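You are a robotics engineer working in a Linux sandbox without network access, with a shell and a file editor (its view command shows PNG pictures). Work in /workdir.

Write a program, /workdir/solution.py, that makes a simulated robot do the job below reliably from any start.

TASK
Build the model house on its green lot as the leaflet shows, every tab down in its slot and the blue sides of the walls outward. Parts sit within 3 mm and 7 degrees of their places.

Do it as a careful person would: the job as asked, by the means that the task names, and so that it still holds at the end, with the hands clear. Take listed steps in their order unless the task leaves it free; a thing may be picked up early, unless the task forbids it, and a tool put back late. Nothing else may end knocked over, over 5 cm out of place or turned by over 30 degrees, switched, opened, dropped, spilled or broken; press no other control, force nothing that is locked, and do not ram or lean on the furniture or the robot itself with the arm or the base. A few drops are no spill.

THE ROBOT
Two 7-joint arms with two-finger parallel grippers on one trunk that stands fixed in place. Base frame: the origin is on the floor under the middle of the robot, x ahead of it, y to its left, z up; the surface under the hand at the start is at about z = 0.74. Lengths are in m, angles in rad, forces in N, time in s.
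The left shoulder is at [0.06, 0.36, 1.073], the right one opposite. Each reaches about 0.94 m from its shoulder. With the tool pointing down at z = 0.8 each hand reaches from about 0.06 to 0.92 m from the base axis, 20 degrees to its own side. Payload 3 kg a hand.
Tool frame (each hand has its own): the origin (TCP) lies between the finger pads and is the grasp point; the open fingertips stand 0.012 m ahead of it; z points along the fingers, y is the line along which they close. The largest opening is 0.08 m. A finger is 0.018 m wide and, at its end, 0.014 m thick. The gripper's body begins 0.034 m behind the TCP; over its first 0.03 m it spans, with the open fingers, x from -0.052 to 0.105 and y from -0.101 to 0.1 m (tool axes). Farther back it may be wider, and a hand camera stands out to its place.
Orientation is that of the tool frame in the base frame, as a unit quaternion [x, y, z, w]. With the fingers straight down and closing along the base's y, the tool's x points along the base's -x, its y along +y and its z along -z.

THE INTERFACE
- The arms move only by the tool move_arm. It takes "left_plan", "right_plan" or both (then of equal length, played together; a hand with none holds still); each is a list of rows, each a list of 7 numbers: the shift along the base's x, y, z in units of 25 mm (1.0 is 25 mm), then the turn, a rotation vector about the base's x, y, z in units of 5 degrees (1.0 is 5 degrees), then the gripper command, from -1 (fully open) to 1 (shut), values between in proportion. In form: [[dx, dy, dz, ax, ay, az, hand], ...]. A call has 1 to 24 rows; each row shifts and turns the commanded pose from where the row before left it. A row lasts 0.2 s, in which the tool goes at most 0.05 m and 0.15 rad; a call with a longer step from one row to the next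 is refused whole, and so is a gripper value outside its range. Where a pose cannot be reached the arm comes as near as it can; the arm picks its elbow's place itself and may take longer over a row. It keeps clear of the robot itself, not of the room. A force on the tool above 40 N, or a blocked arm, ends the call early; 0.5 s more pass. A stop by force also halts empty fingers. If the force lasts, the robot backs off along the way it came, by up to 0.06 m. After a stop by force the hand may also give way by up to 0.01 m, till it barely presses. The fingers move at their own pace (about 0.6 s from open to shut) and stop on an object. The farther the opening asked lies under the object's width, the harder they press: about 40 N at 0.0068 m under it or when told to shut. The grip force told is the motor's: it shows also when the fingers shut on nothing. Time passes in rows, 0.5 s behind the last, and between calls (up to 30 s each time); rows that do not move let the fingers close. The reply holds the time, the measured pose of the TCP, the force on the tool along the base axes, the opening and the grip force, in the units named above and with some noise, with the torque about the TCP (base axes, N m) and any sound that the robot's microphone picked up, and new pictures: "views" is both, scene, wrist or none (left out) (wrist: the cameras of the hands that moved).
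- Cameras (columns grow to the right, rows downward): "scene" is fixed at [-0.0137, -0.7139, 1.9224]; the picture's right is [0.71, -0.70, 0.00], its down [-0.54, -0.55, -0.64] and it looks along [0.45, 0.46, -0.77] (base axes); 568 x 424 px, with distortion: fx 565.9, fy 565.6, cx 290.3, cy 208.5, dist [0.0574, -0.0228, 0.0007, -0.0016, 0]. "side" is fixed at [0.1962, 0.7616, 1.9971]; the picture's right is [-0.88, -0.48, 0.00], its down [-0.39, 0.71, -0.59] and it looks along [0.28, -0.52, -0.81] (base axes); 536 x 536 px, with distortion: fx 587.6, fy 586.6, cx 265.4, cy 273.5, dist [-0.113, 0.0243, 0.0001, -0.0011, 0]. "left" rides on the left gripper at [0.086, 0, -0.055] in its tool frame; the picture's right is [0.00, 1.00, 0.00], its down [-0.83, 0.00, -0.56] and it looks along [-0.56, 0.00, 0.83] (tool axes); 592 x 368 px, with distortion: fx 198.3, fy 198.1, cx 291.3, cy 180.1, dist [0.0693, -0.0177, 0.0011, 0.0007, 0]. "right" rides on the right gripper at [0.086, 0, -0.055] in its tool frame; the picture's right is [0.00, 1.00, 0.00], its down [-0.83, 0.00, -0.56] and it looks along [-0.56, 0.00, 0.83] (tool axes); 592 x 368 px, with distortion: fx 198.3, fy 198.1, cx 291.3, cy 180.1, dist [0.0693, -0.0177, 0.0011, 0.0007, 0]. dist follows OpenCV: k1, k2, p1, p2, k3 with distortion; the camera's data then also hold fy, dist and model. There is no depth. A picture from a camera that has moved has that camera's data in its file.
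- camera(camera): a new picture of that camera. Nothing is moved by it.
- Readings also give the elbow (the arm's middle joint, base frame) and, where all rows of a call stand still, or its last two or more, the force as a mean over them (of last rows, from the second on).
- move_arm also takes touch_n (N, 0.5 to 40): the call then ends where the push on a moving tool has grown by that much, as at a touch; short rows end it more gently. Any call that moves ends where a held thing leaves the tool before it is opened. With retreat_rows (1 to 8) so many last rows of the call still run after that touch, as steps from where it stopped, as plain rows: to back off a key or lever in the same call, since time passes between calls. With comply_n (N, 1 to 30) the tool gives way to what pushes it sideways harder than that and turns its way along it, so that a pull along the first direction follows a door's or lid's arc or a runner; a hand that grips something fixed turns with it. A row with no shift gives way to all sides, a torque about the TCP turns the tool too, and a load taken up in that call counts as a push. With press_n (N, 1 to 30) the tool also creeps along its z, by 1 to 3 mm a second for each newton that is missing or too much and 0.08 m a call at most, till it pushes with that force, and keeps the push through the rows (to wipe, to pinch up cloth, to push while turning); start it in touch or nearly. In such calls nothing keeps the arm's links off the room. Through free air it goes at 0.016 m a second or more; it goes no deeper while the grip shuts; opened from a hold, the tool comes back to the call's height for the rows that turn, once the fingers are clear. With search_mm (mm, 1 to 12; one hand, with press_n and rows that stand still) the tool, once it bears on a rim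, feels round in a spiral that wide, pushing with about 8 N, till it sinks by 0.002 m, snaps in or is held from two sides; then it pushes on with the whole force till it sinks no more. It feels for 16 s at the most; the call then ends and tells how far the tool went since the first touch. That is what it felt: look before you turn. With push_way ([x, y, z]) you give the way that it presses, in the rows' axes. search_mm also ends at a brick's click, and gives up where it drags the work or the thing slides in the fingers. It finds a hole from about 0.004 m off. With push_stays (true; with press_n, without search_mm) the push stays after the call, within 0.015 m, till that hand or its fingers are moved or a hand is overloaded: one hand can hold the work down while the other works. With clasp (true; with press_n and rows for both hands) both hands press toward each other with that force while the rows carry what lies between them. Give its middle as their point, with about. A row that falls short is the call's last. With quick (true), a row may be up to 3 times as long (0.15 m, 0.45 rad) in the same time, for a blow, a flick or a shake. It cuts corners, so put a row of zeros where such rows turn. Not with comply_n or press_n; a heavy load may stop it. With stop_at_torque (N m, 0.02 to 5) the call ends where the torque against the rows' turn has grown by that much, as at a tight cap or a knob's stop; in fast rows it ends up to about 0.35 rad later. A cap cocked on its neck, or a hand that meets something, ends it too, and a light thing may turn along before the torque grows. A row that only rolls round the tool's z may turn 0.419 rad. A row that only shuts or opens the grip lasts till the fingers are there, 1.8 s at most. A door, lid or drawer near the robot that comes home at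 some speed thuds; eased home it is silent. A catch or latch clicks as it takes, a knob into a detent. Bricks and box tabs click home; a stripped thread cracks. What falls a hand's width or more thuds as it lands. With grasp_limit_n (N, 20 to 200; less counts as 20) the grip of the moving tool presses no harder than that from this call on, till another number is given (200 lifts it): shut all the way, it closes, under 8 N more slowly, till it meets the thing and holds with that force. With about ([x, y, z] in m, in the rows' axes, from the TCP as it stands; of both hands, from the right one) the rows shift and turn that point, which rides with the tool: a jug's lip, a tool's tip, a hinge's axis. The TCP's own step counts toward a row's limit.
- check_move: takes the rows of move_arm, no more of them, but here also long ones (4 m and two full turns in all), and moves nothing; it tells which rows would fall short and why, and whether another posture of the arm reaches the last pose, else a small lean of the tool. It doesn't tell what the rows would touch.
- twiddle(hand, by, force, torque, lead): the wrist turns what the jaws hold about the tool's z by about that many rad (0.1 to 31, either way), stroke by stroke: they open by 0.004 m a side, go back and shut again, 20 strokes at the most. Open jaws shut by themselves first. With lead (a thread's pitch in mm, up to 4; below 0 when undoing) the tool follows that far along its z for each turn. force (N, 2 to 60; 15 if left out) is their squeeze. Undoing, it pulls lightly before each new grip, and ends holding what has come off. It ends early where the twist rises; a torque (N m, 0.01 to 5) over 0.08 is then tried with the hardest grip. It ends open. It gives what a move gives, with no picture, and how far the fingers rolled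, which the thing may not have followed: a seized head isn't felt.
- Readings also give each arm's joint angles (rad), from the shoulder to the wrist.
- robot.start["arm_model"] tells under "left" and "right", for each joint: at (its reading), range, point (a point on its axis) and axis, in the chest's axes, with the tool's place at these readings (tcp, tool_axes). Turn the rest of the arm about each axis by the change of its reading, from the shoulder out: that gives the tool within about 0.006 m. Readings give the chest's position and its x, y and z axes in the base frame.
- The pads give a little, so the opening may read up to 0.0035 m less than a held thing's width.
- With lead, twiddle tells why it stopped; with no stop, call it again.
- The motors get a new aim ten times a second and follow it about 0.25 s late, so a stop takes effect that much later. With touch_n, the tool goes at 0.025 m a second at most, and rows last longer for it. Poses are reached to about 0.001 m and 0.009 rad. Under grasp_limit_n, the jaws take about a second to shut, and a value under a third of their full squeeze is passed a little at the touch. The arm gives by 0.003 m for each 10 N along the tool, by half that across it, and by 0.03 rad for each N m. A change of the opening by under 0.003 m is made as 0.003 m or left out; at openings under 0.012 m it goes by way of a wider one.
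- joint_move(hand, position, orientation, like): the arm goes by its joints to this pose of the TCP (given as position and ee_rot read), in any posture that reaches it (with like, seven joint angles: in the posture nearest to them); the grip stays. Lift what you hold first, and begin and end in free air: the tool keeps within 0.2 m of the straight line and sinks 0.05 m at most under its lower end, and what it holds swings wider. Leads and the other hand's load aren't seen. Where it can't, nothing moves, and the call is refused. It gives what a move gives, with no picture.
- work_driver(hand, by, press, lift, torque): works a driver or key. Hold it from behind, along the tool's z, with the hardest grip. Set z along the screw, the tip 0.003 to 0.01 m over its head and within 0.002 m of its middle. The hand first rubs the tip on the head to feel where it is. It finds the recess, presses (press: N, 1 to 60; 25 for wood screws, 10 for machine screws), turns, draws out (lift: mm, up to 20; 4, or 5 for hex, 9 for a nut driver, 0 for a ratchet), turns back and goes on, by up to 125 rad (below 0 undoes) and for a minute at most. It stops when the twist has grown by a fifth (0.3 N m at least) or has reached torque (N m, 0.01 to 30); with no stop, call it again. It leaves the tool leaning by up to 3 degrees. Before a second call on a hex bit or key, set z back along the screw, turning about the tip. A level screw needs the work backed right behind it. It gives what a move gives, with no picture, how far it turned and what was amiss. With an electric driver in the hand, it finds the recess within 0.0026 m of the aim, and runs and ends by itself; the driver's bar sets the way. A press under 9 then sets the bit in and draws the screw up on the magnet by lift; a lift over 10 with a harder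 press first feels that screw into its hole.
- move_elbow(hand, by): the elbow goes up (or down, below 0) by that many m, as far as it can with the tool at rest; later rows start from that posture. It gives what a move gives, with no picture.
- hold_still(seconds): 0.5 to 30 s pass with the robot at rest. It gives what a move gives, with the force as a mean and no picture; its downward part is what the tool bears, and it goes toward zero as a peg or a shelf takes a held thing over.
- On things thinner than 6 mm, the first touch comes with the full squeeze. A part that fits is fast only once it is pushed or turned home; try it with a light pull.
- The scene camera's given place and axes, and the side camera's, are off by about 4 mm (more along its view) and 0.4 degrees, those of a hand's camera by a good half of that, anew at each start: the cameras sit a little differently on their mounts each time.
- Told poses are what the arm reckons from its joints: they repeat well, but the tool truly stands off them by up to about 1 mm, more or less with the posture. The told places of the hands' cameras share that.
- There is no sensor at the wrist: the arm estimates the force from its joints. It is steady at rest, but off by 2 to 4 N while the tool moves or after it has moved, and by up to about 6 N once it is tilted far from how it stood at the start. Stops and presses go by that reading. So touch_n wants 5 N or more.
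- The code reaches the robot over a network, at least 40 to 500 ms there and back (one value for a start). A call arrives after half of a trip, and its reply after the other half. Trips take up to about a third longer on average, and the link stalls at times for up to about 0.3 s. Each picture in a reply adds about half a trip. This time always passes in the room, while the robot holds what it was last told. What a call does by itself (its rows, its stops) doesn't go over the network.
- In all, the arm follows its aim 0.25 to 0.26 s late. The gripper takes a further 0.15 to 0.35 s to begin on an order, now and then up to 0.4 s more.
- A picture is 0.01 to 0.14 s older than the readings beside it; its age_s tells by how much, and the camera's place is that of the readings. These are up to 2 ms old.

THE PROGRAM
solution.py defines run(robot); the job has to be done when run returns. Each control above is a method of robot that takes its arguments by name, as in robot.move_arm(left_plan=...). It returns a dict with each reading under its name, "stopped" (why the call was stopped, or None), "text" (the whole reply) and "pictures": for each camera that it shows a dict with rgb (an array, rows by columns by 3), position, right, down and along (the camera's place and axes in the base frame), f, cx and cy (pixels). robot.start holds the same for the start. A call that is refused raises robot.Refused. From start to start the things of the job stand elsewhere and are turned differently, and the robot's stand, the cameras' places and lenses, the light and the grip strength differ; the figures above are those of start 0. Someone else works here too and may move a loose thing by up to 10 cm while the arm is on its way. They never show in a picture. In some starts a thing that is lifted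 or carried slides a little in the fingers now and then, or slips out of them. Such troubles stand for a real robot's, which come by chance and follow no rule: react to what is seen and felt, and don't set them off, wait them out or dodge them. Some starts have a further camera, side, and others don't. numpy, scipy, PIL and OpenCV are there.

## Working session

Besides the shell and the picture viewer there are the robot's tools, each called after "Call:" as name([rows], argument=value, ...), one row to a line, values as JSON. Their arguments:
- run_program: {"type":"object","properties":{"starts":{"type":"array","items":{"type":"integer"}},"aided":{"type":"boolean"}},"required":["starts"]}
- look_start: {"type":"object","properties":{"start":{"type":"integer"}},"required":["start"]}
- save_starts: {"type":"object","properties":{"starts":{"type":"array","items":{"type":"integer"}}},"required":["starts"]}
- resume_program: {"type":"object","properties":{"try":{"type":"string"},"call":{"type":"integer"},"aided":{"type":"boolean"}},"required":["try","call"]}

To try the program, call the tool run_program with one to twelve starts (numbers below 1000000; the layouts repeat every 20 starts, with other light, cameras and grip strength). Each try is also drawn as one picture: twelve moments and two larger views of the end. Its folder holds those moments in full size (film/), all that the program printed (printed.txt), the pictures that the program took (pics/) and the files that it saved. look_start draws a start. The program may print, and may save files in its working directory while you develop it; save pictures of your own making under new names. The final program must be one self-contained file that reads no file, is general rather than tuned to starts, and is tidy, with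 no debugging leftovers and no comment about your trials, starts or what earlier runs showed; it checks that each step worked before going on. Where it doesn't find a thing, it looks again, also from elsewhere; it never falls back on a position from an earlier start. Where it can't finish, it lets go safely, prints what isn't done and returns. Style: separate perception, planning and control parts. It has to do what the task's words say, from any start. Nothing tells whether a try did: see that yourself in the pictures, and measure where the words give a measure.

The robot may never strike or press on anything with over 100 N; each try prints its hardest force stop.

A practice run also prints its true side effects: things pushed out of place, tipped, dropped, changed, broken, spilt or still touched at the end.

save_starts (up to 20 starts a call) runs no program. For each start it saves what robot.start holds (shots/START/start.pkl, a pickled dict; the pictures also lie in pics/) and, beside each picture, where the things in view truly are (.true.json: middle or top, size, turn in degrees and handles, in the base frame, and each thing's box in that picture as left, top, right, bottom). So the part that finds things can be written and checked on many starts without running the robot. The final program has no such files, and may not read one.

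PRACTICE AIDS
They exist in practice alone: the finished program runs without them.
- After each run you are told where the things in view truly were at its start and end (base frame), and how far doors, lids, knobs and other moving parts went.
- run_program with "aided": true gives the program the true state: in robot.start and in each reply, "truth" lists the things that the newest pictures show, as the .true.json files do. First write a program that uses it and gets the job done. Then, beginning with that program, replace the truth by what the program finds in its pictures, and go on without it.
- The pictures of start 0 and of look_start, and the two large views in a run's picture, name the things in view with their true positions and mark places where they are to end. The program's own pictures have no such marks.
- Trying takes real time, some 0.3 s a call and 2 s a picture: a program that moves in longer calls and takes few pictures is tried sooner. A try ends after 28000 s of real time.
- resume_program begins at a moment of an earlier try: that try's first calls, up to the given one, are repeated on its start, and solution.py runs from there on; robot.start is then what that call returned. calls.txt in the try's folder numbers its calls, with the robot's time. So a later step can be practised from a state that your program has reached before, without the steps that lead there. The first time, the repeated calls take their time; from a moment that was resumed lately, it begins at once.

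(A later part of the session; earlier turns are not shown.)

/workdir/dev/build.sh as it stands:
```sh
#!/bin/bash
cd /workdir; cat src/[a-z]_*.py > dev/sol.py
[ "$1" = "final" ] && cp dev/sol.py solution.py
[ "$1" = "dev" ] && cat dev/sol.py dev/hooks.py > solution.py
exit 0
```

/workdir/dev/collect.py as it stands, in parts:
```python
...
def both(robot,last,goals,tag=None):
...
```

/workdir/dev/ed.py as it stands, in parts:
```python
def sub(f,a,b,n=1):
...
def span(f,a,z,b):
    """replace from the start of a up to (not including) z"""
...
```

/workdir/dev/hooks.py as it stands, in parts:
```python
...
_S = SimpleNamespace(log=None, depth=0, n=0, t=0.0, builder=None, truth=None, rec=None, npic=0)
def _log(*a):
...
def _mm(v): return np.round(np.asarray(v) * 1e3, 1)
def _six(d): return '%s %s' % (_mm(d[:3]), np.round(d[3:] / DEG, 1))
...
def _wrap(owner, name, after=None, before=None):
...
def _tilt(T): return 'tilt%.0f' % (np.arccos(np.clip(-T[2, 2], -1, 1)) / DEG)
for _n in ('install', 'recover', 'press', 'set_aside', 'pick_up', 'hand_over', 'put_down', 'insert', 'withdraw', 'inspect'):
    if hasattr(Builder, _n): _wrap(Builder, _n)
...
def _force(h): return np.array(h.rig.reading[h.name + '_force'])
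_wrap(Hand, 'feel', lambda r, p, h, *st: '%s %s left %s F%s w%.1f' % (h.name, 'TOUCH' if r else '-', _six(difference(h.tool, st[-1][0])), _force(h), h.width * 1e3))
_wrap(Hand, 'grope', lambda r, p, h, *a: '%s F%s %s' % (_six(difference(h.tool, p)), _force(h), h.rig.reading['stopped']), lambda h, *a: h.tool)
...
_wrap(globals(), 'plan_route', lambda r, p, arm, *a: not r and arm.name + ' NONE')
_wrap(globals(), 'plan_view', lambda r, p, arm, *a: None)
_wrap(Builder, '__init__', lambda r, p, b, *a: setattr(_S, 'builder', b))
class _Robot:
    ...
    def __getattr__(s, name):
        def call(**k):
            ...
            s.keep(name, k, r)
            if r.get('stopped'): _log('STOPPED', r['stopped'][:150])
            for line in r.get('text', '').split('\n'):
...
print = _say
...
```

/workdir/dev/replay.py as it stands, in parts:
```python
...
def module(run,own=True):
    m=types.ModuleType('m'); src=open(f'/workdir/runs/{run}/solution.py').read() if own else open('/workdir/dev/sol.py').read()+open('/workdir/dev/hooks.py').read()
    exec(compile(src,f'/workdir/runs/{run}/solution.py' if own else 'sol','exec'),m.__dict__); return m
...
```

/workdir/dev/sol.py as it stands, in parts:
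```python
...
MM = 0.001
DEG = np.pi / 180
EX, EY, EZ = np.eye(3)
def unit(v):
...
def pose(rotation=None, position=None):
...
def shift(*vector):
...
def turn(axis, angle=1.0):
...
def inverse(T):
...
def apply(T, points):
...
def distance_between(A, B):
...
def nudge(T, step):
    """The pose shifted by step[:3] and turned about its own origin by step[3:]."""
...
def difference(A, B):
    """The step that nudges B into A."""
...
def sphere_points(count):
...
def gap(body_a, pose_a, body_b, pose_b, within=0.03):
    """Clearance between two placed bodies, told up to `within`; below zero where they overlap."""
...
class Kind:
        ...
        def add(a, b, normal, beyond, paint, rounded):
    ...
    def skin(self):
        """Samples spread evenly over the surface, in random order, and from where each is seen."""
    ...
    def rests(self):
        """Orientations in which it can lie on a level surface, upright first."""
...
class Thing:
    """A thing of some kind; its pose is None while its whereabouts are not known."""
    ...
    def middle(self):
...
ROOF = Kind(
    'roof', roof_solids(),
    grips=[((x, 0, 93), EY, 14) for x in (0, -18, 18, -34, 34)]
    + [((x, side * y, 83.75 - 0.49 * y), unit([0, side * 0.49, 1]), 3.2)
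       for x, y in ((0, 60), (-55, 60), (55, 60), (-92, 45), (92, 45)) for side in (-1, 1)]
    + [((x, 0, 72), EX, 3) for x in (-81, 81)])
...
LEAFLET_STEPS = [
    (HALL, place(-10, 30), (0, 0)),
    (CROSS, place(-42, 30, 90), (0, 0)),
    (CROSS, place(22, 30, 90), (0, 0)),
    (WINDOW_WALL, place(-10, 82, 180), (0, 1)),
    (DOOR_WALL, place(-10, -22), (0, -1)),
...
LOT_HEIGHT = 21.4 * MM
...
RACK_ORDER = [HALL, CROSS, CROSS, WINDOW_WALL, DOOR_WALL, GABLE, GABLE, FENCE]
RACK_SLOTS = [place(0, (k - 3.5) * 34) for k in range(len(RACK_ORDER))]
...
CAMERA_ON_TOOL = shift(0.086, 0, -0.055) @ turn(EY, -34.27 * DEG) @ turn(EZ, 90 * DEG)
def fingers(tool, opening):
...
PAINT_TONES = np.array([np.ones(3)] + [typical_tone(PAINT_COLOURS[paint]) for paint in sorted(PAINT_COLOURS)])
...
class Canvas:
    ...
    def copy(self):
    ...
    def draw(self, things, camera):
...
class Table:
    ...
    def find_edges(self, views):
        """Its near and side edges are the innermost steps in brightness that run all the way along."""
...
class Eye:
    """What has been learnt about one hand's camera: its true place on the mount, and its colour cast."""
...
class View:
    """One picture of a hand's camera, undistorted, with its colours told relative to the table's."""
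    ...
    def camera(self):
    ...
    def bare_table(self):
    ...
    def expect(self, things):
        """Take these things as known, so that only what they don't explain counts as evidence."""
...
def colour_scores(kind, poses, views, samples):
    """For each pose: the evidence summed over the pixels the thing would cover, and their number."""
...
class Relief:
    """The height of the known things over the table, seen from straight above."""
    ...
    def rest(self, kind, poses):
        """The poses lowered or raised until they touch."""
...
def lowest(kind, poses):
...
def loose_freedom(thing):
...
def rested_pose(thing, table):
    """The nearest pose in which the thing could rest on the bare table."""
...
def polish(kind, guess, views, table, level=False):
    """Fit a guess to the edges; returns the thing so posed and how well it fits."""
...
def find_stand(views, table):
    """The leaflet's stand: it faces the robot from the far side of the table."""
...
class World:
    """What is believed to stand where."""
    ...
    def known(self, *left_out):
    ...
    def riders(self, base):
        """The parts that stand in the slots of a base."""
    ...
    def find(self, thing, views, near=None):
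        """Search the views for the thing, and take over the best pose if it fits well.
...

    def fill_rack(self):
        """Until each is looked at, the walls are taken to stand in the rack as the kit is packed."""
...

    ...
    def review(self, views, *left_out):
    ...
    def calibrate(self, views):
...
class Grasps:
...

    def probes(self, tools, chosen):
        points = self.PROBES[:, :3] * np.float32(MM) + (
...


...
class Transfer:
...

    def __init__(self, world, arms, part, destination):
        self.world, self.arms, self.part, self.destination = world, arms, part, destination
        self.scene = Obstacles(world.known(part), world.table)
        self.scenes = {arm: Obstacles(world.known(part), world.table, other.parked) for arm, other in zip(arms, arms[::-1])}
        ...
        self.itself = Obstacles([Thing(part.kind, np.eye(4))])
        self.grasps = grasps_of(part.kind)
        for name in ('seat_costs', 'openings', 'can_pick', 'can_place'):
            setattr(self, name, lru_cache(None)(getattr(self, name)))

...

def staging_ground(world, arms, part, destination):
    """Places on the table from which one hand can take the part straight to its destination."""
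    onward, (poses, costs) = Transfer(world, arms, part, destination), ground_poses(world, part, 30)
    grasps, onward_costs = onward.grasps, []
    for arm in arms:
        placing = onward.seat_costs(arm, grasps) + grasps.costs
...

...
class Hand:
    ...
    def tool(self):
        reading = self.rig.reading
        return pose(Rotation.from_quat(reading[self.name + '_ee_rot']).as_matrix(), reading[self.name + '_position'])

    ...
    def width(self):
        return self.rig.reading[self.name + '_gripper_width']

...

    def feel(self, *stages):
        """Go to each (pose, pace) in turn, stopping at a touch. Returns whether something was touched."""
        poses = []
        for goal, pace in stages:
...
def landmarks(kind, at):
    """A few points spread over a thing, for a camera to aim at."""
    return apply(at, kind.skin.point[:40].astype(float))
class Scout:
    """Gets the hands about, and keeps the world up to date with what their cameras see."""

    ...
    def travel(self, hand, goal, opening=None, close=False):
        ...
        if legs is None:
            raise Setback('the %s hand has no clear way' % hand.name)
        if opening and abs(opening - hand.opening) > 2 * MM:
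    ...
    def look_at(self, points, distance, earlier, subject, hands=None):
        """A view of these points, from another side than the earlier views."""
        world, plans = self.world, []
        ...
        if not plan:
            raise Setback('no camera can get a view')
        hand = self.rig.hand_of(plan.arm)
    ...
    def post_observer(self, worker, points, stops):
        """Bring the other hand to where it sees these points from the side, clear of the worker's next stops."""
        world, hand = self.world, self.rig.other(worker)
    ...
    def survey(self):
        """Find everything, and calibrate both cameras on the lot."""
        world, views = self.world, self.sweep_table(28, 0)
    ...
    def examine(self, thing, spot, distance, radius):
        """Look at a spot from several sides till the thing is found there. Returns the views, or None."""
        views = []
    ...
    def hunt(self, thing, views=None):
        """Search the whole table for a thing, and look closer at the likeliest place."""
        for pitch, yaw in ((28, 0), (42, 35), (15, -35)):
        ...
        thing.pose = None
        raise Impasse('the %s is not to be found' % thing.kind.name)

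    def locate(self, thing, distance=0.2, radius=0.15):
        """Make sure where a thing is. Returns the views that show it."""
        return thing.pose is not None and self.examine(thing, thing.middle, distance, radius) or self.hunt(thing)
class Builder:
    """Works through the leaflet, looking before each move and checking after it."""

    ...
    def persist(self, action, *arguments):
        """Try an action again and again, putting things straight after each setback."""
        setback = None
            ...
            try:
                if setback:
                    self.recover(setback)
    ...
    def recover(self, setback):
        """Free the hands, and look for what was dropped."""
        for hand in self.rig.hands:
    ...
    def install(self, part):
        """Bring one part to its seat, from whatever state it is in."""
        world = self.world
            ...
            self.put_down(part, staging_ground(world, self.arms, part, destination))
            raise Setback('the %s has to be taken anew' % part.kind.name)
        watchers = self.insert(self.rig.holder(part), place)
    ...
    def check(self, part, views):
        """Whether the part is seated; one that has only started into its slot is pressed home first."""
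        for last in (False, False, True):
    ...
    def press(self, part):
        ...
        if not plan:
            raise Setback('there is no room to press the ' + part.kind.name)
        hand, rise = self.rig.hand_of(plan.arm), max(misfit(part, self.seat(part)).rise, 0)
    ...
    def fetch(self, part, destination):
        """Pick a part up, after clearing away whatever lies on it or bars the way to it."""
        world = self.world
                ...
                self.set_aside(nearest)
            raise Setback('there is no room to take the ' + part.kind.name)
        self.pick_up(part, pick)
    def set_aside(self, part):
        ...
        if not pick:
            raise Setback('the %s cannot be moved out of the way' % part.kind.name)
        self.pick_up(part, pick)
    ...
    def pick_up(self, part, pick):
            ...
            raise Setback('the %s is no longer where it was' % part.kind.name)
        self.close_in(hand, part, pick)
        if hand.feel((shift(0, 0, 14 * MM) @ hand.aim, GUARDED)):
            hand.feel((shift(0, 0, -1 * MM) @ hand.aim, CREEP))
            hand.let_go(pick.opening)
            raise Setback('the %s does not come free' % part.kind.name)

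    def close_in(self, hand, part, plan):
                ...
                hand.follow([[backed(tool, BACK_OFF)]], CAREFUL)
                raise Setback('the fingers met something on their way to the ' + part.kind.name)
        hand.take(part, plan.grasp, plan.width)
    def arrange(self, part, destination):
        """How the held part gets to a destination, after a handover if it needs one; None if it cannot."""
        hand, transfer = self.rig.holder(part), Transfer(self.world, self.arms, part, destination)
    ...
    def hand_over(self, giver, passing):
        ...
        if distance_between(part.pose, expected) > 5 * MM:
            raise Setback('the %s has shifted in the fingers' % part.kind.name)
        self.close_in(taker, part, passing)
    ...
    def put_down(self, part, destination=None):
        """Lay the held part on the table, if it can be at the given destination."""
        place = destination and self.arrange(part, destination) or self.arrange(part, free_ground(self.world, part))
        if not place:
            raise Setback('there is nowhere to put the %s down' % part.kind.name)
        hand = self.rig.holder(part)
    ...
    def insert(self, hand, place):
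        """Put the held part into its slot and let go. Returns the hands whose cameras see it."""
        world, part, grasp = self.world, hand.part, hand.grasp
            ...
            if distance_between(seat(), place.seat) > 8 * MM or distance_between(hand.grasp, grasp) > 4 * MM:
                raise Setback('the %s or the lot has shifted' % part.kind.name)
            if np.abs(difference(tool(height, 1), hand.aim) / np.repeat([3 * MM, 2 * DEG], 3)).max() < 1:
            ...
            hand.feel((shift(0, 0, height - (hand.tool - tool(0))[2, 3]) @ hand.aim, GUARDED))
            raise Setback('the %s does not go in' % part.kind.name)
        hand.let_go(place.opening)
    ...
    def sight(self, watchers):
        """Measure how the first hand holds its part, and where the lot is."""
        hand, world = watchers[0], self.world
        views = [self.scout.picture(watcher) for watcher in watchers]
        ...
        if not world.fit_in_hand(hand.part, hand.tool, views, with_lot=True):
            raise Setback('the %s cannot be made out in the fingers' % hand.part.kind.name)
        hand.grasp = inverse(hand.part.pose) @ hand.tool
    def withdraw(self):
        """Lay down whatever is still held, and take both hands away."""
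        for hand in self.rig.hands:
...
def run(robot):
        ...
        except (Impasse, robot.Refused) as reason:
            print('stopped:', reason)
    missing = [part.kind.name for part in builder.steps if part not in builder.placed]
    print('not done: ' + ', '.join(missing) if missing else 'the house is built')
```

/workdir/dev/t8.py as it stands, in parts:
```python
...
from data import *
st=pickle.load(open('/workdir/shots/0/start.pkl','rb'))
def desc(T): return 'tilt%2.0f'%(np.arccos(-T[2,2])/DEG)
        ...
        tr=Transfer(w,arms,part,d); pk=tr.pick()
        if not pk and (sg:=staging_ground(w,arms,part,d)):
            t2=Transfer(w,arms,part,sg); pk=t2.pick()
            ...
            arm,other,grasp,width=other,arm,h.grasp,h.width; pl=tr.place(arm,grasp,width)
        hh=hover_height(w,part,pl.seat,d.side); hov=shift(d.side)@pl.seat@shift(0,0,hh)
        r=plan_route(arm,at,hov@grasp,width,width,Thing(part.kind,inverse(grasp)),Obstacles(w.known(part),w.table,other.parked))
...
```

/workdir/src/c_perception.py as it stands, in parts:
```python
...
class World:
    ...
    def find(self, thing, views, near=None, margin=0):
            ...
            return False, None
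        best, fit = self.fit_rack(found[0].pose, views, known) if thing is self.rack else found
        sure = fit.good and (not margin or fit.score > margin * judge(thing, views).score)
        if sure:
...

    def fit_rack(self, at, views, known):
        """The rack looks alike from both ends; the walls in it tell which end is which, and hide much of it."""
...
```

```bash
cd /workdir && cat > src/f_job.py <<'E'


# =============================================================================================
# The job
# =============================================================================================

SURVEY_SPOTS = [(0.36, 0.17), (0.6, 0.17), (0.6, 0.46), (0.36, 0.46)]
OVERSHOOT = 1.5 * MM
ATTEMPTS = 12


def landmarks(kind, at):
    """A few points spread over a thing, for a camera to aim at."""
    return apply(at, kind.skin.point[:40].astype(float))


class Scout:
    """Gets the hands about, and keeps the world up to date with what their cameras see."""

    def __init__(self, rig, world):
        self.rig, self.world = rig, world

    def try_travel(self, hand, goal, opening=None, close=False):
        """Take a hand to a pose, if there is a clear way; `close` lets it come right up to the other hand."""
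        things, other, table = self.world.known(hand.part), self.rig.other(hand).shape, self.world.table
        scene = Obstacles(things + other, table) if close else Obstacles(things, table, other)
        load = hand.part and Thing(hand.part.kind, inverse(hand.grasp))
        legs = plan_route(hand.arm, hand.tool, goal, hand.width, opening or hand.width, load, scene)
        if legs is None:
            return False
        if opening and abs(opening - hand.opening) > 2 * MM:
            hand.follow(legs.up, TRAVEL)
            hand.opening, legs.up = opening, []
        hand.follow(legs.up + legs.onward, CARRY if load else TRAVEL)
        hand.raise_elbow()
        return True

    def travel(self, hand, goal, opening=None, close=False):
        if not self.try_travel(hand, goal, opening, close):
            raise Setback('the %s hand has no clear way' % hand.name)

    def park(self, hand):
        """Take an empty hand out of the way. Returns whether it is there."""
        if hand.is_at(hand.arm.parking, 0.03, 5 * DEG):
            return True
        if hand.part or not self.try_travel(hand, hand.arm.parking, close=True):
            return False
        hand.unwind()
        return True

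    def go_alone(self, hand, goal, opening=None):
        """Take a hand to a pose, with the other one out of the way if it can be."""
        parked = self.park(self.rig.other(hand))
        if not self.try_travel(hand, goal, opening, close=not parked):
            self.park(hand)
            self.park(self.rig.other(hand))
            self.travel(hand, goal, opening, close=True)

    def picture(self, hand):
        return self.rig.picture(hand, self.world.table)

    def look_at(self, points, distance, earlier, subject, hands=None):
        """A view of these points, from another side than the earlier views."""
        world, plans = self.world, []
        avoid = [unit(points.mean(0) - view.camera[:3, 3]) for view in earlier]
        for hand in hands or [hand for hand in self.rig.hands if not hand.part]:
            other = self.rig.other(hand)
            scene = Obstacles(world.known(), world.table, other.shape if other.part else other.arm.parked)
            plans.append(plan_view(hand.arm, hand.tool, points, distance, scene, Obstacles(world.known(subject)), avoid))
        plan = cheapest(plans, 2)
        if not plan:
            raise Setback('no camera can get a view')
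        hand = self.rig.hand_of(plan.arm)
        self.go_alone(hand, plan.tool, WIDEST)
        return self.picture(hand)

    def look_round(self, thing, distance, hands=None):
        """Three views of a thing from different sides."""
        views = []
        for _ in range(3):
            views.append(self.look_at(landmarks(thing.kind, thing.pose), distance, views, thing, hands))
        self.world.review(views)
        return views

    def post_observer(self, worker, points, stops):
        """Bring the other hand to where it sees these points from the side, clear of the worker's next stops."""
        world, hand = self.world, self.rig.other(worker)
        working = worker.shape + [piece for stop in stops for piece in worker.arm.shape(stop, worker.width + 0.01)]
        line = unit(points.mean(0) - (worker.tool @ CAMERA_ON_TOOL)[:3, 3])
        plan = plan_view(hand.arm, hand.tool, points, 0.25, Obstacles(world.known(), world.table, working),
                         Obstacles(world.known(worker.part) + worker.shape), [line, line * (-1, -1, 1)], 30, 0.014)
        return [hand] if plan and self.try_travel(hand, plan.tool, WIDEST) else []

    def sweep_table(self, pitch, yaw):
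        views = []
        for hand in self.rig.hands:
            if hand.tool[2, 3] < self.world.table.height + 0.24 and not self.park(hand):
                raise Setback('the %s hand has no clear way' % hand.name)
            hand.set_opening(WIDEST)
        for x, y in SURVEY_SPOTS:
            self.rig.move_both([camera_tool((x, y * hand.arm.side, 1.1), yaw * hand.arm.side * DEG, pitch * DEG)
                                for hand in self.rig.hands])
            views += [self.picture(hand) for hand in self.rig.hands]
        return views

    def survey(self):
        """Find everything, and calibrate both cameras on the lot."""
        world, views = self.world, self.sweep_table(28, 0)
        world.table.find_edges(views)
        world.stand.pose = find_stand(views, world.table)
        self.find_all(world.bases, views)
        world.calibrate(views)
        world.fill_rack()
        self.find_all(sorted((part for part in world.parts if part.kind not in RACK_ORDER),
                             key=lambda part: -part.kind.skin.area), views)
        world.calibrate(views + [view for hand in self.rig.hands for view in self.look_round(world.lot, 0.22, [hand])])

    def find_all(self, things, views):
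        spots = [self.world.find(thing, views)[1] for thing in things]
        for thing, spot in zip(things, spots):
            if thing.pose is None and not (spot is not None and self.examine(thing, spot, 0.24, 0.15)):
                self.hunt(thing, views)

    def examine(self, thing, spot, distance, radius):
        """Look at a spot from several sides till the thing is found there. Returns the views, or None."""
        views = []
        for count in (2, 3, 5):
            points = spot + 0.03 * sphere_points(20) if thing.pose is None else landmarks(thing.kind, thing.pose)
            while len(views) < count:
                views.append(self.look_at(points, distance, views, thing))
            self.world.review(views, thing)
            sure, likeliest = self.world.find(thing, views, (spot, radius))
            if sure and (np.linalg.norm(likeliest - spot) < 0.04 and distance < 0.25 or count > 2):
                return views
            if likeliest is not None and (sure or count > 2):
                spot, distance, thing.pose = likeliest, 0.2, thing.pose if sure else None
        return None

    def hunt(self, thing, views=None):
        """Search the whole table for a thing, and look closer at the likeliest place."""
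        for pitch, yaw in ((28, 0), (42, 35), (15, -35)):
            thing.pose = None
            if not views:
                views = self.sweep_table(pitch, yaw)
                self.world.review(views)
            likeliest = self.world.find(thing, views)[1]
            if likeliest is not None and (views := self.examine(thing, likeliest, 0.24, 0.15)):
                return views
            views = None
        thing.pose = None
        raise Impasse('the %s is not to be found' % thing.kind.name)

    def locate(self, thing, distance=0.2, radius=0.15):
        """Make sure where a thing is. Returns the views that show it."""
        return thing.pose is not None and self.examine(thing, thing.middle, distance, radius) or self.hunt(thing)


class Builder:
    """Works through the leaflet, looking before each move and checking after it."""

    def __init__(self, robot):
        self.rig, self.world = Rig(robot), World()
        self.scout, self.arms = Scout(self.rig, self.world), [hand.arm for hand in self.rig.hands]
        self.steps = dict(zip(self.world.parts, LEAFLET_STEPS))
        self.failed_grasps = {part: [] for part in self.steps}
        self.placed = []

    def build(self):
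        self.persist(self.scout.survey)
        for part in self.steps:
            if part.kind is ROOF:
                self.mend()
            self.persist(self.install, part)
            self.placed.append(part)
        self.mend()

    def mend(self):
        """Look the house over, and see again to every part that does not sit right."""
        doubtful = self.persist(self.inspect)
        self.placed = [part for part in self.placed if part not in doubtful]
        for part in doubtful:
            self.persist(self.install, part)
            self.placed.append(part)

    def persist(self, action, *arguments):
        """Try an action again and again, putting things straight after each setback."""
        setback = None
        for _ in range(ATTEMPTS):
            try:
                if setback:
                    self.recover(setback)
                return action(*arguments)
            except Setback as latest:
                setback = latest
                print('setback:', setback)
        raise Impasse(setback)

    def recover(self, setback):
        """Free the hands, and look for what was dropped."""
        for hand in self.rig.hands:
            if not hand.part and hand.opening == 0:
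                hand.let_go(min(hand.width + 12 * MM, WIDEST))
        if isinstance(setback, Dropped):
            part = setback.part
            part.pose = Relief(self.world.known(part), self.world.table).rest(part.kind, part.pose[None])[0]
            self.scout.locate(part, 0.3, 0.3)

    def seat(self, part):
        return self.world.lot.pose @ self.steps[part][1]

    def destination(self, part):
        return seat_on_lot(self.world, self.steps[part])

    def transfer(self, part, destination):
        return Transfer(self.world, self.arms, part, destination, self.failed_grasps[part])

    def is_seated(self, part, slack=1.0):
        off = misfit(part, self.seat(part))
        return off.aside < 1.8 * MM * slack and off.rise < 1.4 * MM * slack and off.turned < 3.5 * DEG * slack

    def is_started(self, part):
        off = misfit(part, self.seat(part))
        return off.aside < 2.8 * MM and off.rise < 5.5 * MM and off.turned < 12 * DEG

    def inspect(self):
        """The placed parts that a look round the house does not show seated."""
        world, views, doubtful = self.world, self.scout.look_round(self.world.lot, 0.25), []
        for part in self.placed:
            believed = part.pose
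            fit, _ = world.fit_with_lot(part, loose_freedom(part), views[0], views[1:])
            seated, part.pose = fit.covered < 500 or fit.good and self.is_seated(part, 1.3), believed
            if not seated or not self.is_started(part):
                doubtful.append(part)
        return doubtful

    def install(self, part):
        """Bring one part to its seat, from whatever state it is in."""
        if not self.rig.holder(part):
            views = self.scout.locate(part)
            if self.is_started(part) and self.check(part, views):
                return
            self.fetch(part)
        place = self.arrange(part, self.destination(part))
        if not place:
            self.put_down(part, staging_ground(self.transfer(part, self.destination(part))))
            raise Setback('the %s has to be taken anew' % part.kind.name)
        watchers = self.insert(self.rig.holder(part), place)
        if not self.check(part, [self.scout.picture(hand) for hand in watchers]):
            raise Setback('the %s is not seen to be seated' % part.kind.name)

    def check(self, part, views):
        """Whether the part is seated; one that has only started into its slot is pressed home first."""
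        for force in (10, 20, None):
            fit, _ = self.world.fit_with_lot(part, loose_freedom(part), views[0], views[1:])
            if not fit.good or not self.is_started(part):
                return False
            if self.is_seated(part, 1.0 if force else 1.5):
                part.pose = nearest_twin(part.kind, self.seat(part), part.pose)
                return True
            if force:
                self.press(part, force)
                views = self.scout.locate(part)
        return False

    def press(self, part, force):
        plan = plan_press(self.world, self.arms, part)
        if not plan:
            raise Setback('there is no room to press the ' + part.kind.name)
        hand, rise = self.rig.hand_of(plan.arm), max(misfit(part, self.seat(part)).rise, 0)
        self.scout.go_alone(hand, backed(plan.tool, 0.02), 1 * MM)
        hand.feel((backed(plan.tool, 4 * MM), GUARDED), (backed(plan.tool, -rise - 7 * MM), CREEP), touch=force)
        hand.follow([[backed(plan.tool, BACK_OFF)]], CAREFUL)
        part.pose = nearest_twin(part.kind, self.seat(part), part.pose)

    def fetch(self, part):
        """Pick a part up, after clearing away whatever lies on it or bars the way to it."""
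        world = self.world
        for burden in burdens(world, part):
            if burden not in self.placed:
                self.set_aside(burden)
                self.scout.locate(part)
        transfer = self.transfer(part, self.destination(part))
        pick = transfer.pick()
        if not pick and (staging := staging_ground(transfer)):
            pick = self.transfer(part, staging).pick()
        if not pick:
            loose = [other for other in world.known(part) if other in world.parts and other not in self.placed]
            nearest = min(loose, key=lambda other: gap(part.kind.body, part.pose, other.kind.body, other.pose, 0.12),
                          default=None)
            if nearest and gap(part.kind.body, part.pose, nearest.kind.body, nearest.pose, 0.12) < 0.12:
                self.set_aside(nearest)
            raise Setback('there is no room to take the ' + part.kind.name)
        self.pick_up(part, pick)

    def set_aside(self, part):
        if not self.rig.holder(part):
            self.scout.locate(part)
            pick = self.transfer(part, free_ground(self.world, part)).pick()
            if not pick:
                raise Setback('the %s cannot be moved out of the way' % part.kind.name)
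            self.pick_up(part, pick)
        self.put_down(part)
        self.scout.locate(part)

    def pick_up(self, part, pick):
        hand = self.rig.hand_of(pick.arm)
        self.scout.go_alone(hand, backed(part.pose @ pick.grasp, BACK_OFF), pick.opening)
        if not self.world.confirm(part, self.scout.picture(hand)):
            self.failed_grasps[part].append(pick.grasp)
            raise Setback('the %s is not seen where it was' % part.kind.name)
        self.close_in(hand, part, pick)
        if hand.feel((shift(0, 0, 14 * MM) @ hand.tool, GUARDED), touch=2 * TOUCH):
            hand.feel((part.pose @ hand.grasp, CREEP))
            hand.let_go(pick.opening)
            self.failed_grasps[part].append(pick.grasp)
            raise Setback('the %s does not come free' % part.kind.name)

    def close_in(self, hand, part, plan):
        tool = part.pose @ plan.grasp
        self.failed_grasps[part].append(plan.grasp)
        touched = hand.feel((backed(tool, 0.03), CAREFUL), (backed(tool, 6 * MM), GUARDED)) or hand.feel((tool, CREEP))
        if touched and distance_between(hand.tool, tool) > 2.5 * MM:
            hand.follow([[backed(tool, BACK_OFF)]], CAREFUL)
            raise Setback('the fingers met something on their way to the ' + part.kind.name)
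        hand.take(part, plan.grasp, plan.width)
        self.failed_grasps[part].pop()

    def arrange(self, part, destination):
        """How the held part gets to a destination, after a handover if it needs one; None if it cannot."""
        hand, transfer = self.rig.holder(part), self.transfer(part, destination)
        place = transfer.place(hand.arm, hand.grasp, hand.part_width)
        if not place and (passing := transfer.handover(hand.arm, hand.grasp, hand.part_width)):
            self.hand_over(hand, passing)
            hand = self.rig.holder(part)
            place = transfer.place(hand.arm, hand.grasp, hand.part_width)
        return place

    def hand_over(self, giver, passing):
        taker, part = self.rig.other(giver), giver.part
        self.scout.go_alone(giver, passing.giver_tool)
        self.scout.travel(taker, backed(part.pose @ passing.grasp, BACK_OFF), passing.opening, close=True)
        expected = part.pose
        if self.world.fit_in_hand(part, giver.tool, [self.scout.picture(hand) for hand in (taker, giver)]):
            giver.grasp = inverse(part.pose) @ giver.tool
        moved = difference(part.pose @ passing.grasp, expected @ passing.grasp)
        if np.linalg.norm(moved[:3]) > 5 * MM or np.linalg.norm(moved[3:]) > 6 * DEG:
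            raise Setback('the %s has shifted in the fingers' % part.kind.name)
        self.close_in(taker, part, passing)
        giver.let_go(passing.release)
        self.scout.park(giver)

    def put_down(self, part, destination=None):
        """Lay the held part on the table, if it can be at the given destination."""
        place = destination and self.arrange(part, destination) or self.arrange(part, free_ground(self.world, part))
        if not place:
            raise Setback('there is nowhere to put the %s down' % part.kind.name)
        hand = self.rig.holder(part)
        tool = place.seat @ hand.grasp
        self.scout.go_alone(hand, shift(0, 0, 0.025) @ tool)
        hand.feel((shift(0, 0, 8 * MM) @ tool, GUARDED), (shift(0, 0, -0.5 * MM) @ tool, CREEP))
        hand.let_go(place.opening)

    def insert(self, hand, place):
        """Put the held part into its slot and let go. Returns the hands whose cameras see it."""
        part = hand.part
        approach = Approach(self.world, part, place.seat, self.destination(part).side)
        self.scout.go_alone(hand, approach.hover @ hand.grasp)
        seated = approach.at(0) @ hand.grasp
        points = np.vstack([landmarks(part.kind, at)[::2] for at in (part.pose, approach.at(0))])
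        watchers = [hand, *self.scout.post_observer(hand, points, [seated, backed(seated, BACK_OFF)])]
        for groping in (False, True, True):
            self.line_up(watchers, approach, place)
            self.lower(hand, approach, groping)
            if self.sight(watchers) and self.is_started(part):
                hand.let_go(place.opening)
                return watchers
            hand.feel((shift(0, 0, approach.height - approach.offset[2]) @ hand.tool, GUARDED), touch=2 * TOUCH)
        raise Setback('the %s does not go in' % part.kind.name)

    def line_up(self, watchers, approach, place):
        """Bring the held part over its slot as the cameras see them both."""
        hand, part = watchers[0], approach.part
        for _ in range(3):
            if not self.sight(watchers) and not self.sight(watchers[::-1]):
                self.put_down(part)
                raise Setback('the %s cannot be made out in the fingers' % part.kind.name)
            hover = approach.at(approach.height, 1) @ hand.grasp
            if not hand.is_at(hover, 15 * MM, 10 * DEG) or not self.transfer(part, self.destination(part)).placing(
                    hand.arm, place.index, hand.grasp, hand.part_width, LEEWAY):
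                raise Setback('the %s or the lot has shifted' % part.kind.name)
            if hand.is_at(hover, 4 * MM, 2 * DEG):
                return
            hand.feel((hover, GUARDED))

    def lower(self, hand, approach, groping):
        """Down to the slot in ever shorter steps that take out the arm's errors, then home."""
        entry = approach.part.kind.entry

        def tool(rise, aside=0):
            return approach.at(rise, aside) @ hand.grasp

        stops = [tool(approach.height, 1), tool(entry + 5 * MM, 1), tool(entry + 5 * MM)]
        touched = hand.feel(*[(stop, GUARDED) for stop in stops])
        for rise in (3.5 * MM, 2.5 * MM, 1.7 * MM, 1.2 * MM):
            touched = touched or hand.feel((tool(entry + rise), CREEP))
            if np.linalg.norm(approach.offset[:2]) < 0.25 * MM:
                break
        if not touched:
            hand.feel((tool(-OVERSHOOT), CREEP))
        rise = approach.offset[2]
        if 1.2 * MM < rise < entry + 3 * MM and (groping or rise < entry - 1.5 * MM):
            hand.grope(-approach.seat[:3, 2], 10, 3 * MM)

    def sight(self, watchers):
        """Measure how the part is held and where the lot is. Returns whether both are plainly seen."""
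        hand, world = next(hand for hand in watchers if hand.part), self.world
        views = [self.scout.picture(watcher) for watcher in watchers]
        world.review(views, hand.part)
        seen = world.fit_in_hand(hand.part, hand.tool, views, with_lot=True)
        hand.grasp = inverse(hand.part.pose) @ hand.tool
        return seen

    def withdraw(self):
        """Lay down whatever is still held, and take both hands away."""
        for hand in self.rig.hands:
            if hand.part:
                self.put_down(hand.part)
        hands = sorted(self.rig.hands, key=lambda hand: -hand.tool[2, 3])
        if not all([self.scout.park(hand) for hand in hands]) and not all([self.scout.park(hand) for hand in hands]):
            raise Setback('the hands have no clear way back')

    def release(self):
        """The last resort: lower what is held straight down onto whatever is there, and let go."""
        for hand in self.rig.hands:
            if hand.part:
                drop = lowest(hand.part.kind, hand.part.pose) - self.world.table.height
                hand.feel((shift(0, 0, -drop) @ hand.tool, GUARDED))
                hand.let_go(min(hand.width + 12 * MM, WIDEST))


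def run(robot):
    builder = Builder(robot)
    for stage in (builder.build, lambda: builder.persist(builder.withdraw), builder.release):
        try:
            stage()
        except (Impasse, Setback) as reason:
            print('stopped:', reason)
    missing = [part.kind.name for part in builder.steps if part not in builder.placed]
    print('not done: ' + ', '.join(missing) if missing else 'the house is built')
E
cd dev && python - <<'E'
from ed import *
sub('e','''    def feel(self, *stages):
        """Go to each (pose, pace) in turn, stopping at a touch. Returns whether something was touched."""
        return bool(self.rig.play({self: paced(self.tool, [([goal], pace) for goal, pace in stages])}, touch_n=TOUCH))''',
'''    def feel(self, *stages, touch=TOUCH):
        """Go to each (pose, pace) in turn, stopping at a touch. Returns whether something was touched."""
        return bool(self.rig.play({self: paced(self.tool, [([goal], pace) for goal, pace in stages])}, touch_n=touch))''')
sub('f','''        self.close_in(hand, part, pick)
        if hand.feel((shift(0, 0, 14 * MM) @ hand.tool, GUARDED), touch=2 * TOUCH):
            hand.feel((part.pose @ hand.grasp, CREEP))
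''','''        self.close_in(hand, part, pick)
        taken_at = hand.tool
        if hand.feel((shift(0, 0, 14 * MM) @ taken_at, GUARDED), touch=2 * TOUCH):
            hand.feel((taken_at, CREEP))
''')
sub('f','''            if not self.sight(watchers) and not self.sight(watchers[::-1]):''','''            if not self.sight(watchers) and not self.sight(watchers):''')
sub('f','''hand, world = next(hand for hand in watchers if hand.part), self.world''','''hand, world = watchers[0], self.world''')
sub('d','''    def __init__(self, world, arms, part, destination):
        self.world, self.arms, self.part, self.destination = world, arms, part, destination
''','''    def __init__(self, world, arms, part, destination, failed_grasps):
        self.world, self.arms, self.part, self.destination = world, arms, part, destination
''')
sub('d','''        self.grasps = grasps_of(part.kind)
''','''        self.grasps = grasps_of(part.kind).unlike(failed_grasps)
''')
sub('d','''    def probes(self, tools, chosen):''','''    def unlike(self, failed):
        """The same grasps, with those marked down that are like the failed ones."""
        costs = self.costs.copy()
        for grasp in failed:
            apart = (self.poses - grasp)[:, :3] / (0.6, 0.6, 0.6, 12 * MM)
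            costs += 1.5 * np.exp(-(apart ** 2).sum((1, 2)))
        return Grasps(self.poses, self.widths, costs)

    def probes(self, tools, chosen):''')
sub('d','''def staging_ground(world, arms, part, destination):
    """Places on the table from which one hand can take the part straight to its destination."""
    onward, (poses, costs) = Transfer(world, arms, part, destination), ground_poses(world, part, 30)
    grasps, onward_costs = onward.grasps, []
    for arm in arms:''','''def staging_ground(onward):
    """Places on the table from which one hand can make this transfer."""
    poses, costs = ground_poses(onward.world, onward.part, 30)
    grasps, onward_costs = onward.grasps, []
    for arm in onward.arms:''')
span('c','''        best, fit = self.fit_rack(''','''        sure = fit''','''        best, fit = self.fit_loaded(thing, found[0].pose, views, known) if thing in self.bases else found
''')
span('c','''    def fit_rack(self''','''    def fill_rack''','''    def fit_loaded(self, base, at, views, known):
        """Fit a base with the parts that stand in it: they hide much of it, and tell which end is which."""
        cargo = list(zip(RACK_ORDER, RACK_SLOTS)) if base is self.rack and base.pose is None else [
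            (rider.kind, inverse(base.pose) @ rider.pose) for rider in self.riders(base)]
        at = max(at @ base.kind.twins, key=lambda T: sum(
            colour_scores(kind, (T @ slot)[None], views, None)[0][0] for kind, slot in cargo))
        for view in views:
            view.expect(known + [Thing(kind, at @ slot) for kind, slot in cargo])
        return polish(base.kind, at, views, self.table, True)

''')
# hooks
sub('h',"_wrap(Hand, 'feel', lambda r, p, h, *st:","_wrap(Hand, 'feel', lambda r, p, h, *st, **k:")
sub('h',"_wrap(globals(), 'plan_view', lambda r, p, arm, *a: None)","""_wrap(Scout, 'post_observer', lambda r, p, s, w, pts, st: r and 'd %s' % _mm(pts.mean(0) - (r[0].tool @ CAMERA_ON_TOOL)[:3, 3]).round() or 'NONE')
_wrap(Hand, 'raise_elbow', lambda r, p, h: p > .07 and '%s %.2f->%.2f' % (h.name, p, h.slouch), lambda h: h.slouch)
_wrap(Hand, 'unwind', lambda r, p, h: p[0] != _S.n and '%s %.2f->%.2f %s' % (h.name, p[1], h.slouch, h.read('joint angles')), lambda h: (_S.n, h.slouch))
_wrap(Builder, 'inspect', lambda r, p, b: str([t.kind.name for t in r]))
_wrap(Table, 'find_edges', lambda r, p, t, v: '%s %s' % (_mm(t.low), _mm(t.high)))""")
sub('h',"'withdraw', 'inspect'","'withdraw', 'mend', 'lower'")
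sub('h',"if r.get('stopped'): _log('STOPPED', r['stopped'][:150])","if r.get('stopped') and 'as much as was asked' not in r['stopped']: _log('STOPPED', r['stopped'][:150])")
E
sed -i 's/Transfer(w,arms,\([a-z]*\),\([a-z_]*\)\((w,o)\)\?)/Transfer(w,arms,\1,\2\3,[])/g; s/staging_ground(w,arms,part,d)/staging_ground(tr)/; s/hh=hover_height(w,part,pl.seat,d.side)/hh=Approach(w,part,pl.seat,d.side).height/' t8.py
./build.sh; python -m pyflakes sol.py 2>/dev/null | head; cat par.sh; (time ./par.sh mkworld.py 0 1 2 3 4 5 6 7 8 9 10 11) 2>&1 | tail -25
```

```text
#!/bin/bash
# par.sh script args... : splits args over 2 procs
export OMP_NUM_THREADS=1 OPENBLAS_NUM_THREADS=1
s=$1; shift; a=("$@"); n=$(( (${#a[@]}+1)/2 ))
python $s ${a[@]:0:$n} > /tmp/a.txt 2>&1 & python $s ${a[@]:$n} > /tmp/b.txt 2>&1; wait; cat /tmp/a.txt /tmp/b.txt
0 [True, True, True] [] 15 0.7404
1 [True, True, True] [] 27 0.7409
2 [True, True, True] [] 16 0.7403
3 [True, True, True] [] 18 0.7392
4 [True, True, True] [] 26 0.7407
5 [True, True, True] [] 13 0.7397
6 [True, True, True] [] 20 0.7404
7 [True, True, True] [] 18 0.7401
8 [True, True, True] [] 27 0.7405
9 [True, True, True] [] 22 0.7407
10 [True, True, True] [] 17 0.7392
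11 [True, True, True] ['fence'] 15 0.7405

real	2m5.341s
user	3m59.404s
sys	0m1.471s
```

```bash
cd /workdir/dev && cat > fake.py <<'E'
"""fake.py layout[:droprate[:seed]] ... : kinematic stand-in for logic tests"""
import os,sys,pickle,types,time,copy
os.environ['OMP_NUM_THREADS']=os.environ['OPENBLAS_NUM_THREADS']='1'
m=types.ModuleType('m'); exec(compile(open('/workdir/dev/sol.py').read()+open('/workdir/dev/hooks.py').read(),'sol','exec'),m.__dict__)
globals().update({k:v for k,v in vars(m).items() if k[0]!='_' and k not in('print','run')})
Hand.shape=property(lambda h:h.arm.shape(h.tool,h.width)); Hand.slouch=0; Hand.unwind=lambda h:None
class Fake:
    class Refused(Exception): pass
    def __init__(s,lay,rate,seed):
        P,T=pickle.load(open(f'/workdir/dev/world{lay}.pkl','rb')); s.w=w=World(); vars(w.table).update(T); s.rate=rate; s.rng=np.random.default_rng(seed); s.drops=0
        for t,p in zip([w.stand,*w.bases,*w.parts],P): t.pose=p
        st=pickle.load(open('/workdir/shots/0/start.pkl','rb')); s.t=0; s.H=('left','right'); s.arm={h:Arm(h,st) for h in s.H}; s.warned=set()
        s.tool={h:pose(Rotation.from_quat(st[h+'_ee_rot']).as_matrix(),st[h+'_position']) for h in s.H}; s.width={h:.08 for h in s.H}; s.held={}
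        s.start=dict(st,**s.read())
    def read(s,stopped=None):
        r=dict(stopped=stopped,t=s.t,text='')
        for h in s.H: r.update({h+'_position':s.tool[h][:3,3].round(4).tolist(),h+'_ee_rot':Rotation.from_matrix(s.tool[h][:3,:3]).as_quat().round(3).tolist(),h+'_gripper_width':s.width[h],h+'_force':[0,0,0]})
        return r
    def warn(s,*a):
        if a[:3] not in s.warned: s.warned.add(a[:3]); m._log('FAKE',*a)
    def fall(s,p,spread):
        w=s.w; k=p.kind
        for _ in range(50):
            T=turn(EZ,s.rng.uniform(0,7))@k.rests[s.rng.integers(1,len(k.rests))]; T[:3,3]=p.middle+s.rng.normal(size=3)*spread-apply(T,k.body.middle)
            T=Relief(w.known(p),w.table).rest(k,T[None])[0]; low=lowest(k,T)-w.table.height
            if low<1e-3 or abs(low-LOT_HEIGHT)<1e-3 and (np.abs(apply(inverse(w.lot.pose)@T,k.body.middle))[:2]<(.14,.1)).all(): break
        p.pose=T; m._log('FAKE fell',k.name,p.middle.round(3)*1e3)
    def grip(s,h,o):
        if h in s.held:
            if o>s.width[h]:
                p=s.held.pop(h)[0]; s.width[h]=o
                if any(q is p for q,_ in s.held.values()): return
                seats=[nearest_twin(p.kind,s.w.lot.pose@at,p.pose) for k,at,_ in LEAFLET_STEPS if k is p.kind]; seat=min(seats,key=lambda T:distance_between(T,p.pose))
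                if distance_between(seat,p.pose)<.007: m._log('FAKE seated',m._six(difference(p.pose,seat))); p.pose=seat
                elif lowest(p.kind,p.pose)-s.w.table.height>.004: s.warn('let go high',p.kind.name,s.t); s.fall(p,.02)
                else: p.pose=rested_pose(p,s.w.table)
            return
        if o<s.width[h]-.002:
            for p in s.w.parts:
                q=apply(inverse(s.tool[h])@p.pose,np.vstack([p.kind.skin.point,p.kind.body.wire])); q=q[(abs(q[:,0])<.009)&(abs(q[:,2]-.002)<.01)&(abs(q[:,1])<s.width[h]/2)]
                if len(q)>2 and np.ptp(q[:,1])>o:
                    p.pose=s.tool[h]@shift(0,-(q[:,1].max()+q[:,1].min())/2,0)@inverse(s.tool[h])@p.pose; s.held[h]=p,inverse(s.tool[h])@p.pose; s.width[h]=np.ptp(q[:,1]); return
        s.width[h]=o
    def move_arm(s,touch_n=None,press_n=None,**k):
        plans={h:k[h+'_plan'] for h in s.H if h+'_plan' in k}; s.t+=.6
        for n in range(len(next(iter(plans.values())))):
            s.t+=.2
            for h,rows in plans.items():
                r=np.array(rows[n]); step=np.r_[r[:3]*.025,r[3:6]*5*DEG]; assert np.linalg.norm(step[:3])<=.05 and np.linalg.norm(step[3:])<=.15 and len(rows)<=24,step
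                T=nudge(s.tool[h],step+(n==0)*step.any()*np.r_[s.rng.normal(size=3)*2e-4,0,0,0]); s.grip(h,(1-r[6])*.04); p=None
                if h in s.held:
                    p,g=s.held[h]; q=inverse(s.w.lot.pose)@T@g
                    if touch_n and step[2]<0 and q[2,2]>.9 and q[2,3]<0 and abs(q[0,3])<.15 and abs(q[1,3])<.1: return s.read('as much as was asked')
                    p.pose=T@g
                    if not touch_n and s.drops<3 and s.rng.random()<s.rate*np.linalg.norm(step[:3])/.4:
                        s.drops+=1; del s.held[h]; s.width[h]=0; s.fall(p,.06); return s.read('(%s hand): the held thing left the tool'%h)
                s.tool[h]=T; o=s.H[h=='left']; shape=s.arm[h].shape(T,s.width[h])
                if not np.isfinite(s.arm[h].strain(T)): s.warn('strain',h,round(s.t,-1))
                for a in shape+([p] if p and not touch_n else []):
                    for b in s.w.known(p)+s.arm[o].shape(s.tool[o],s.width[o]):
                        if np.linalg.norm(a.middle-b.middle)<a.kind.body.radius+b.kind.body.radius and (d:=gap(a.kind.body,a.pose,b.kind.body,b.pose,.002))<-.0015: s.warn('hit',a.kind.name,b.kind.name,m._mm(d))
        return s.read()
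    def camera(s,camera):
        h=camera; cam=s.tool[h]@CAMERA_ON_TOOL; v=View.__new__(View); v.told=cam; v.eye=Eye(); v.slack=np.eye(4); v.table=s.w.table
        v.focal,v.centre,v.size=396.,np.array([582.1,359.7]),np.array([1184,736]); o=s.H[h=='left']
        c=v.bare_table().draw(s.w.known()+fingers(s.tool[h],s.width[h])+s.arm[o].shape(s.tool[o],s.width[o]),cam)
        gy,gx=np.gradient(c.nearness); X,Y=np.meshgrid(np.arange(1184)-582.1,np.arange(736)-359.7); N=unit(np.dstack([gx*396,gy*396,c.nearness-gx*X-gy*Y]))@cam[:3,:3].T
        tones=PAINT_TONES.copy(); tones[0]=(.5,.45,.4); rgb=(tones[c.paint]*150*(.72-N@(.1,.15,.28))[...,None]-8).astype(np.float32)
        rgb=cv2.GaussianBlur(cv2.resize(rgb,(592,368),interpolation=cv2.INTER_AREA),(0,0),.6); s.t+=.3
        rgb=np.clip(rgb+s.rng.normal(size=rgb.shape)*1.5,0,255).astype(np.uint8)
        truth=[dict(name=t.kind.name,centre=t.middle) for t in s.w.known()]
        return dict(stopped=None,truth=truth,pictures={h:dict(rgb=rgb,position=cam[:3,3],right=cam[:3,0],down=cam[:3,1],along=cam[:3,2],f=198.,cx=291.3,cy=180.1)})
for a in sys.argv[1:]:
    lay,rate,seed=(a.split(':')+['0','0'])[:3]; m._S.n=0; f=Fake(lay,float(rate),int(seed)); print('==',a); m.run(f,open(f'/tmp/fake{a.replace(":","_")}.txt','w'))
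    print('truly unseated',[p.kind.name for p in f.w.parts if min(distance_between(f.w.lot.pose@at,p.pose) for k,at,_ in LEAFLET_STEPS if k is p.kind)>.001])
E
(time ./par.sh fake.py 6 3) 2>&1 | tail -40; grep -h FAKE /tmp/fake[36].txt | grep -v seated | cut -c1-150 | head -30
```

```text
== 6
setback: the left hand has no clear way
setback: the left hand has no clear way
setback: the left hand has no clear way
setback: the left hand has no clear way
setback: the left hand has no clear way
setback: the left hand has no clear way
setback: the left hand has no clear way
setback: the left hand has no clear way
setback: the left hand has no clear way
setback: the left hand has no clear way
setback: the left hand has no clear way
setback: the left hand has no clear way
stopped: the left hand has no clear way
not done: cypress, sign, fence
calls 381 sim 715 cpu 82
truly unseated ['cypress', 'sign', 'fence']
== 3
setback: the cypress cannot be made out in the fingers
setback: the cypress cannot be made out in the fingers
the house is built
calls 513 sim 966 cpu 113
truly unseated []

real	1m53.663s
user	3m9.403s
sys	0m4.:00s
  36    64   24    FAKE hit hall wall rack -8.0
  61   108   28    FAKE hit cross wall rack -8.0
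 116   216   35    FAKE hit window wall rack -8.0
 142   263   39    FAKE hit door wall rack -8.0
 168   309   43    FAKE hit gable rack -8.0
 246   449   55    FAKE hit chimney strip -7.7
 484   914  103    FAKE hit fence rack -8.0
  34    58   18    FAKE hit hall wall rack -8.0
  61   108   22    FAKE hit cross wall rack -8.0
 117   220   29    FAKE hit window wall rack -8.0
 143   272   33    FAKE hit door wall rack -8.0
 168   318   37    FAKE hit gable rack -8.0
 231   436   45     FAKE hit porch lot -2.6
 248   461   48    FAKE hit chimney strip -7.9
```

```bash
cd /workdir/dev && sed -i 's/if p and not touch_n else/if p and not touch_n and step.any() else/' fake.py; grep -n -B22 -m1 "no clear way" /tmp/fake6.txt | cut -c1-170; grep -B8 -m2 "cannot be made out" /tmp/fake3.txt | cut -c1-190; grep -h post_obs /tmp/fake[36].txt | cut -c16-70 | tr '\n' ';'
```

```text
315- 342   643   65    feel left - left [0.3 0.5 0.6] [-0.   0.   0.1] F[0 0 0] w26.1
316- 343   644   65    feel left - left [-0.1  0.1 -0.3] [ 0.  -0.  -0.1] F[0 0 0] w26.1
317- 344   647   65    feel left TOUCH left [ 0.2 -0.1  2.1] [-0.   0.   0.1] F[0 0 0] w26.1
318- 346   647   66    fit_with_lot part c2.6 e0.88 n2291 ok lot c2.8 e0.97 n25273 ok dlot [-0.4 -0.1 -0.2] [-0.  -0.1 -0. ] seat [ 0.3 -0.4  0.8] [ 0.1 -0.1  0. ] slack 
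319- 346   647   66   fit_in_hand True in tool [-0.1 -0.  -0.1] [-0.1 -0.1  0.1] ERR[0.1 1.6 0.8]
320- 346   647   66   FAKE seated [1.3 0.2 0.5] [ 0.1 -0.3  0. ]
321- 350   650   66  fit_with_lot part c2.6 e0.84 n2829 ok lot c2.5 e0.83 n25383 ok dlot [0.6 1.3 0.7] [-0.1  0.1  0.1] seat [-0.8  1.   0.8] [ 0.4 -0.3  0. ] slack ['[1.
322- 350   650   66 install cypress
323- 350   650   66  locate cypress
324- 355   661   67   absent ['lot']
325- 355   661   67   search lot v2 c-1.6 e0.17 n66482 BAD at [691. -95. 752.] z[ -0.   0. 100.] ERR[0.7 4.7 1.2]
326- 355   661   67   search cypress v2 c2.7 e0.85 n3500 ok at [ 851. -195.  755.] z[ 89. -46.   0.] ERR[-0.2  0.   1.3]
327- 355   661   69  pick right tilt12 g[ 6.9  4.  36. ] o35
328- 355   661   69  pick_up cypress
329- 358   668   70   confirm True c2.7 e0.92 n3475 ok [ 0.1 -1.1  0.8] [0.1 0.2 0.2] ERR[-0.1 -0.9  2. ]
330- 359   672   70   feel right - left [-0.  -0.2  0.1] [-0.1  0.1 -0. ] F[0 0 0] w35.0
331- 360   674   70   feel right - left [ 0.4 -0.3 -0.2] [-0.  -0.1  0.1] F[0 0 0] w35.0
332- 361   675   70   take w26.2 F[0 0 0]
333- 362   677   70   feel right - left [-0.1 -0.3  0. ] [0. 0. 0.] F[0 0 0] w26.2
334- 362   677   70  place NONE
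335- 362   677   71  hand_over right
336- 364   685   71   plan_route left NONE
337: 364   685   71 SAY setback: the left hand has no clear way
 355   658   77   post_observer d [ -70.  260. -120.]
 357   658   77    fit_with_lot part c2.8 e0.88 n5703 ok lot c-0.3 e0.88 n34017 BAD dlot [0. 0. 0.] [0. 0. 0.] seat [-11.7   7.5  21.5] [-0.2 -0.4 -0. ] slack ['[-0.1  0.1  0.2] [-0.  -0.1  
 357   658   77   fit_in_hand False in tool [-0.1 -0.4  0.9] [ 0.   0.4 -0.1] ERR[ 0.1 -0.4  1.2]
 359   658   78    fit_with_lot part c2.8 e0.89 n5719 ok lot c-0.3 e0.88 n34046 BAD dlot [0. 0. 0.] [0. 0. 0.] seat [-11.7   7.5  21.5] [-0.2 -0.5  0. ] slack ['[-0.   0.1  0.2] [-0.  -0.1  
 359   658   78   fit_in_hand False in tool [ 0. -0.  0.] [ 0.   0.  -0.1] ERR[ 0.1 -0.4  1.2]
 359   658   78   put_down cypress
 359   658   78    place left tilt0 k30 c3.8
 363   676   78    feel left - left [-0.1 -0.3 -0.1] [-0.   0.1 -0. ] F[0 0 0] w25.6
 365   679   78 SAY setback: the cypress cannot be made out in the fingers
 365   679   78 recover Setback('the cypress cannot be made out in the fingers')
   post_observer d [   0.  269. -120.];   post_observer d [-191.  191. -120.];   post_observer d [-191.  191. -120.];   post_observer d [ -70.  260. -120.];   post_observer d [   0.  269. -120.];   post_observer d [-135.  234. -120.];   post_observer d [-191.  191. -120.];   post_observer d [ -70. -260. -120.];   post_observer d [ -70. -260. -120.];   post_observer d [ -70. -260. -120.];   post_observer d [-233. -135. -120.];   post_observer d [ -70.  260. -120.];   post_observer d [   0.  270. -120.];   post_observer d [ -70.  260. -120.];   post_observer d [-135.  233. -120.];   post_observer d [  70. -260. -120.];   post_observer d [  -0.  239. -174.];   post_observer d [   0. -228. -102.];   post_observer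 d [   0. -269. -120.];   post_observer d [  -0.  270. -119.];   post_observer d [  -0. -228. -102.];   post_observer d [ 162.  161. -102.];   post_observer d [   0.  283. -206.];   post_observer d [  -0.  269. -120.];   post_observer d [   0. -270. -120.];   post_observer d [  70. -261. -120.];   post_observer d [ 135. -234. -120.];   post_observer d [  70. -260. -120.];   post_observer d [ 195.   52. -147.];
```

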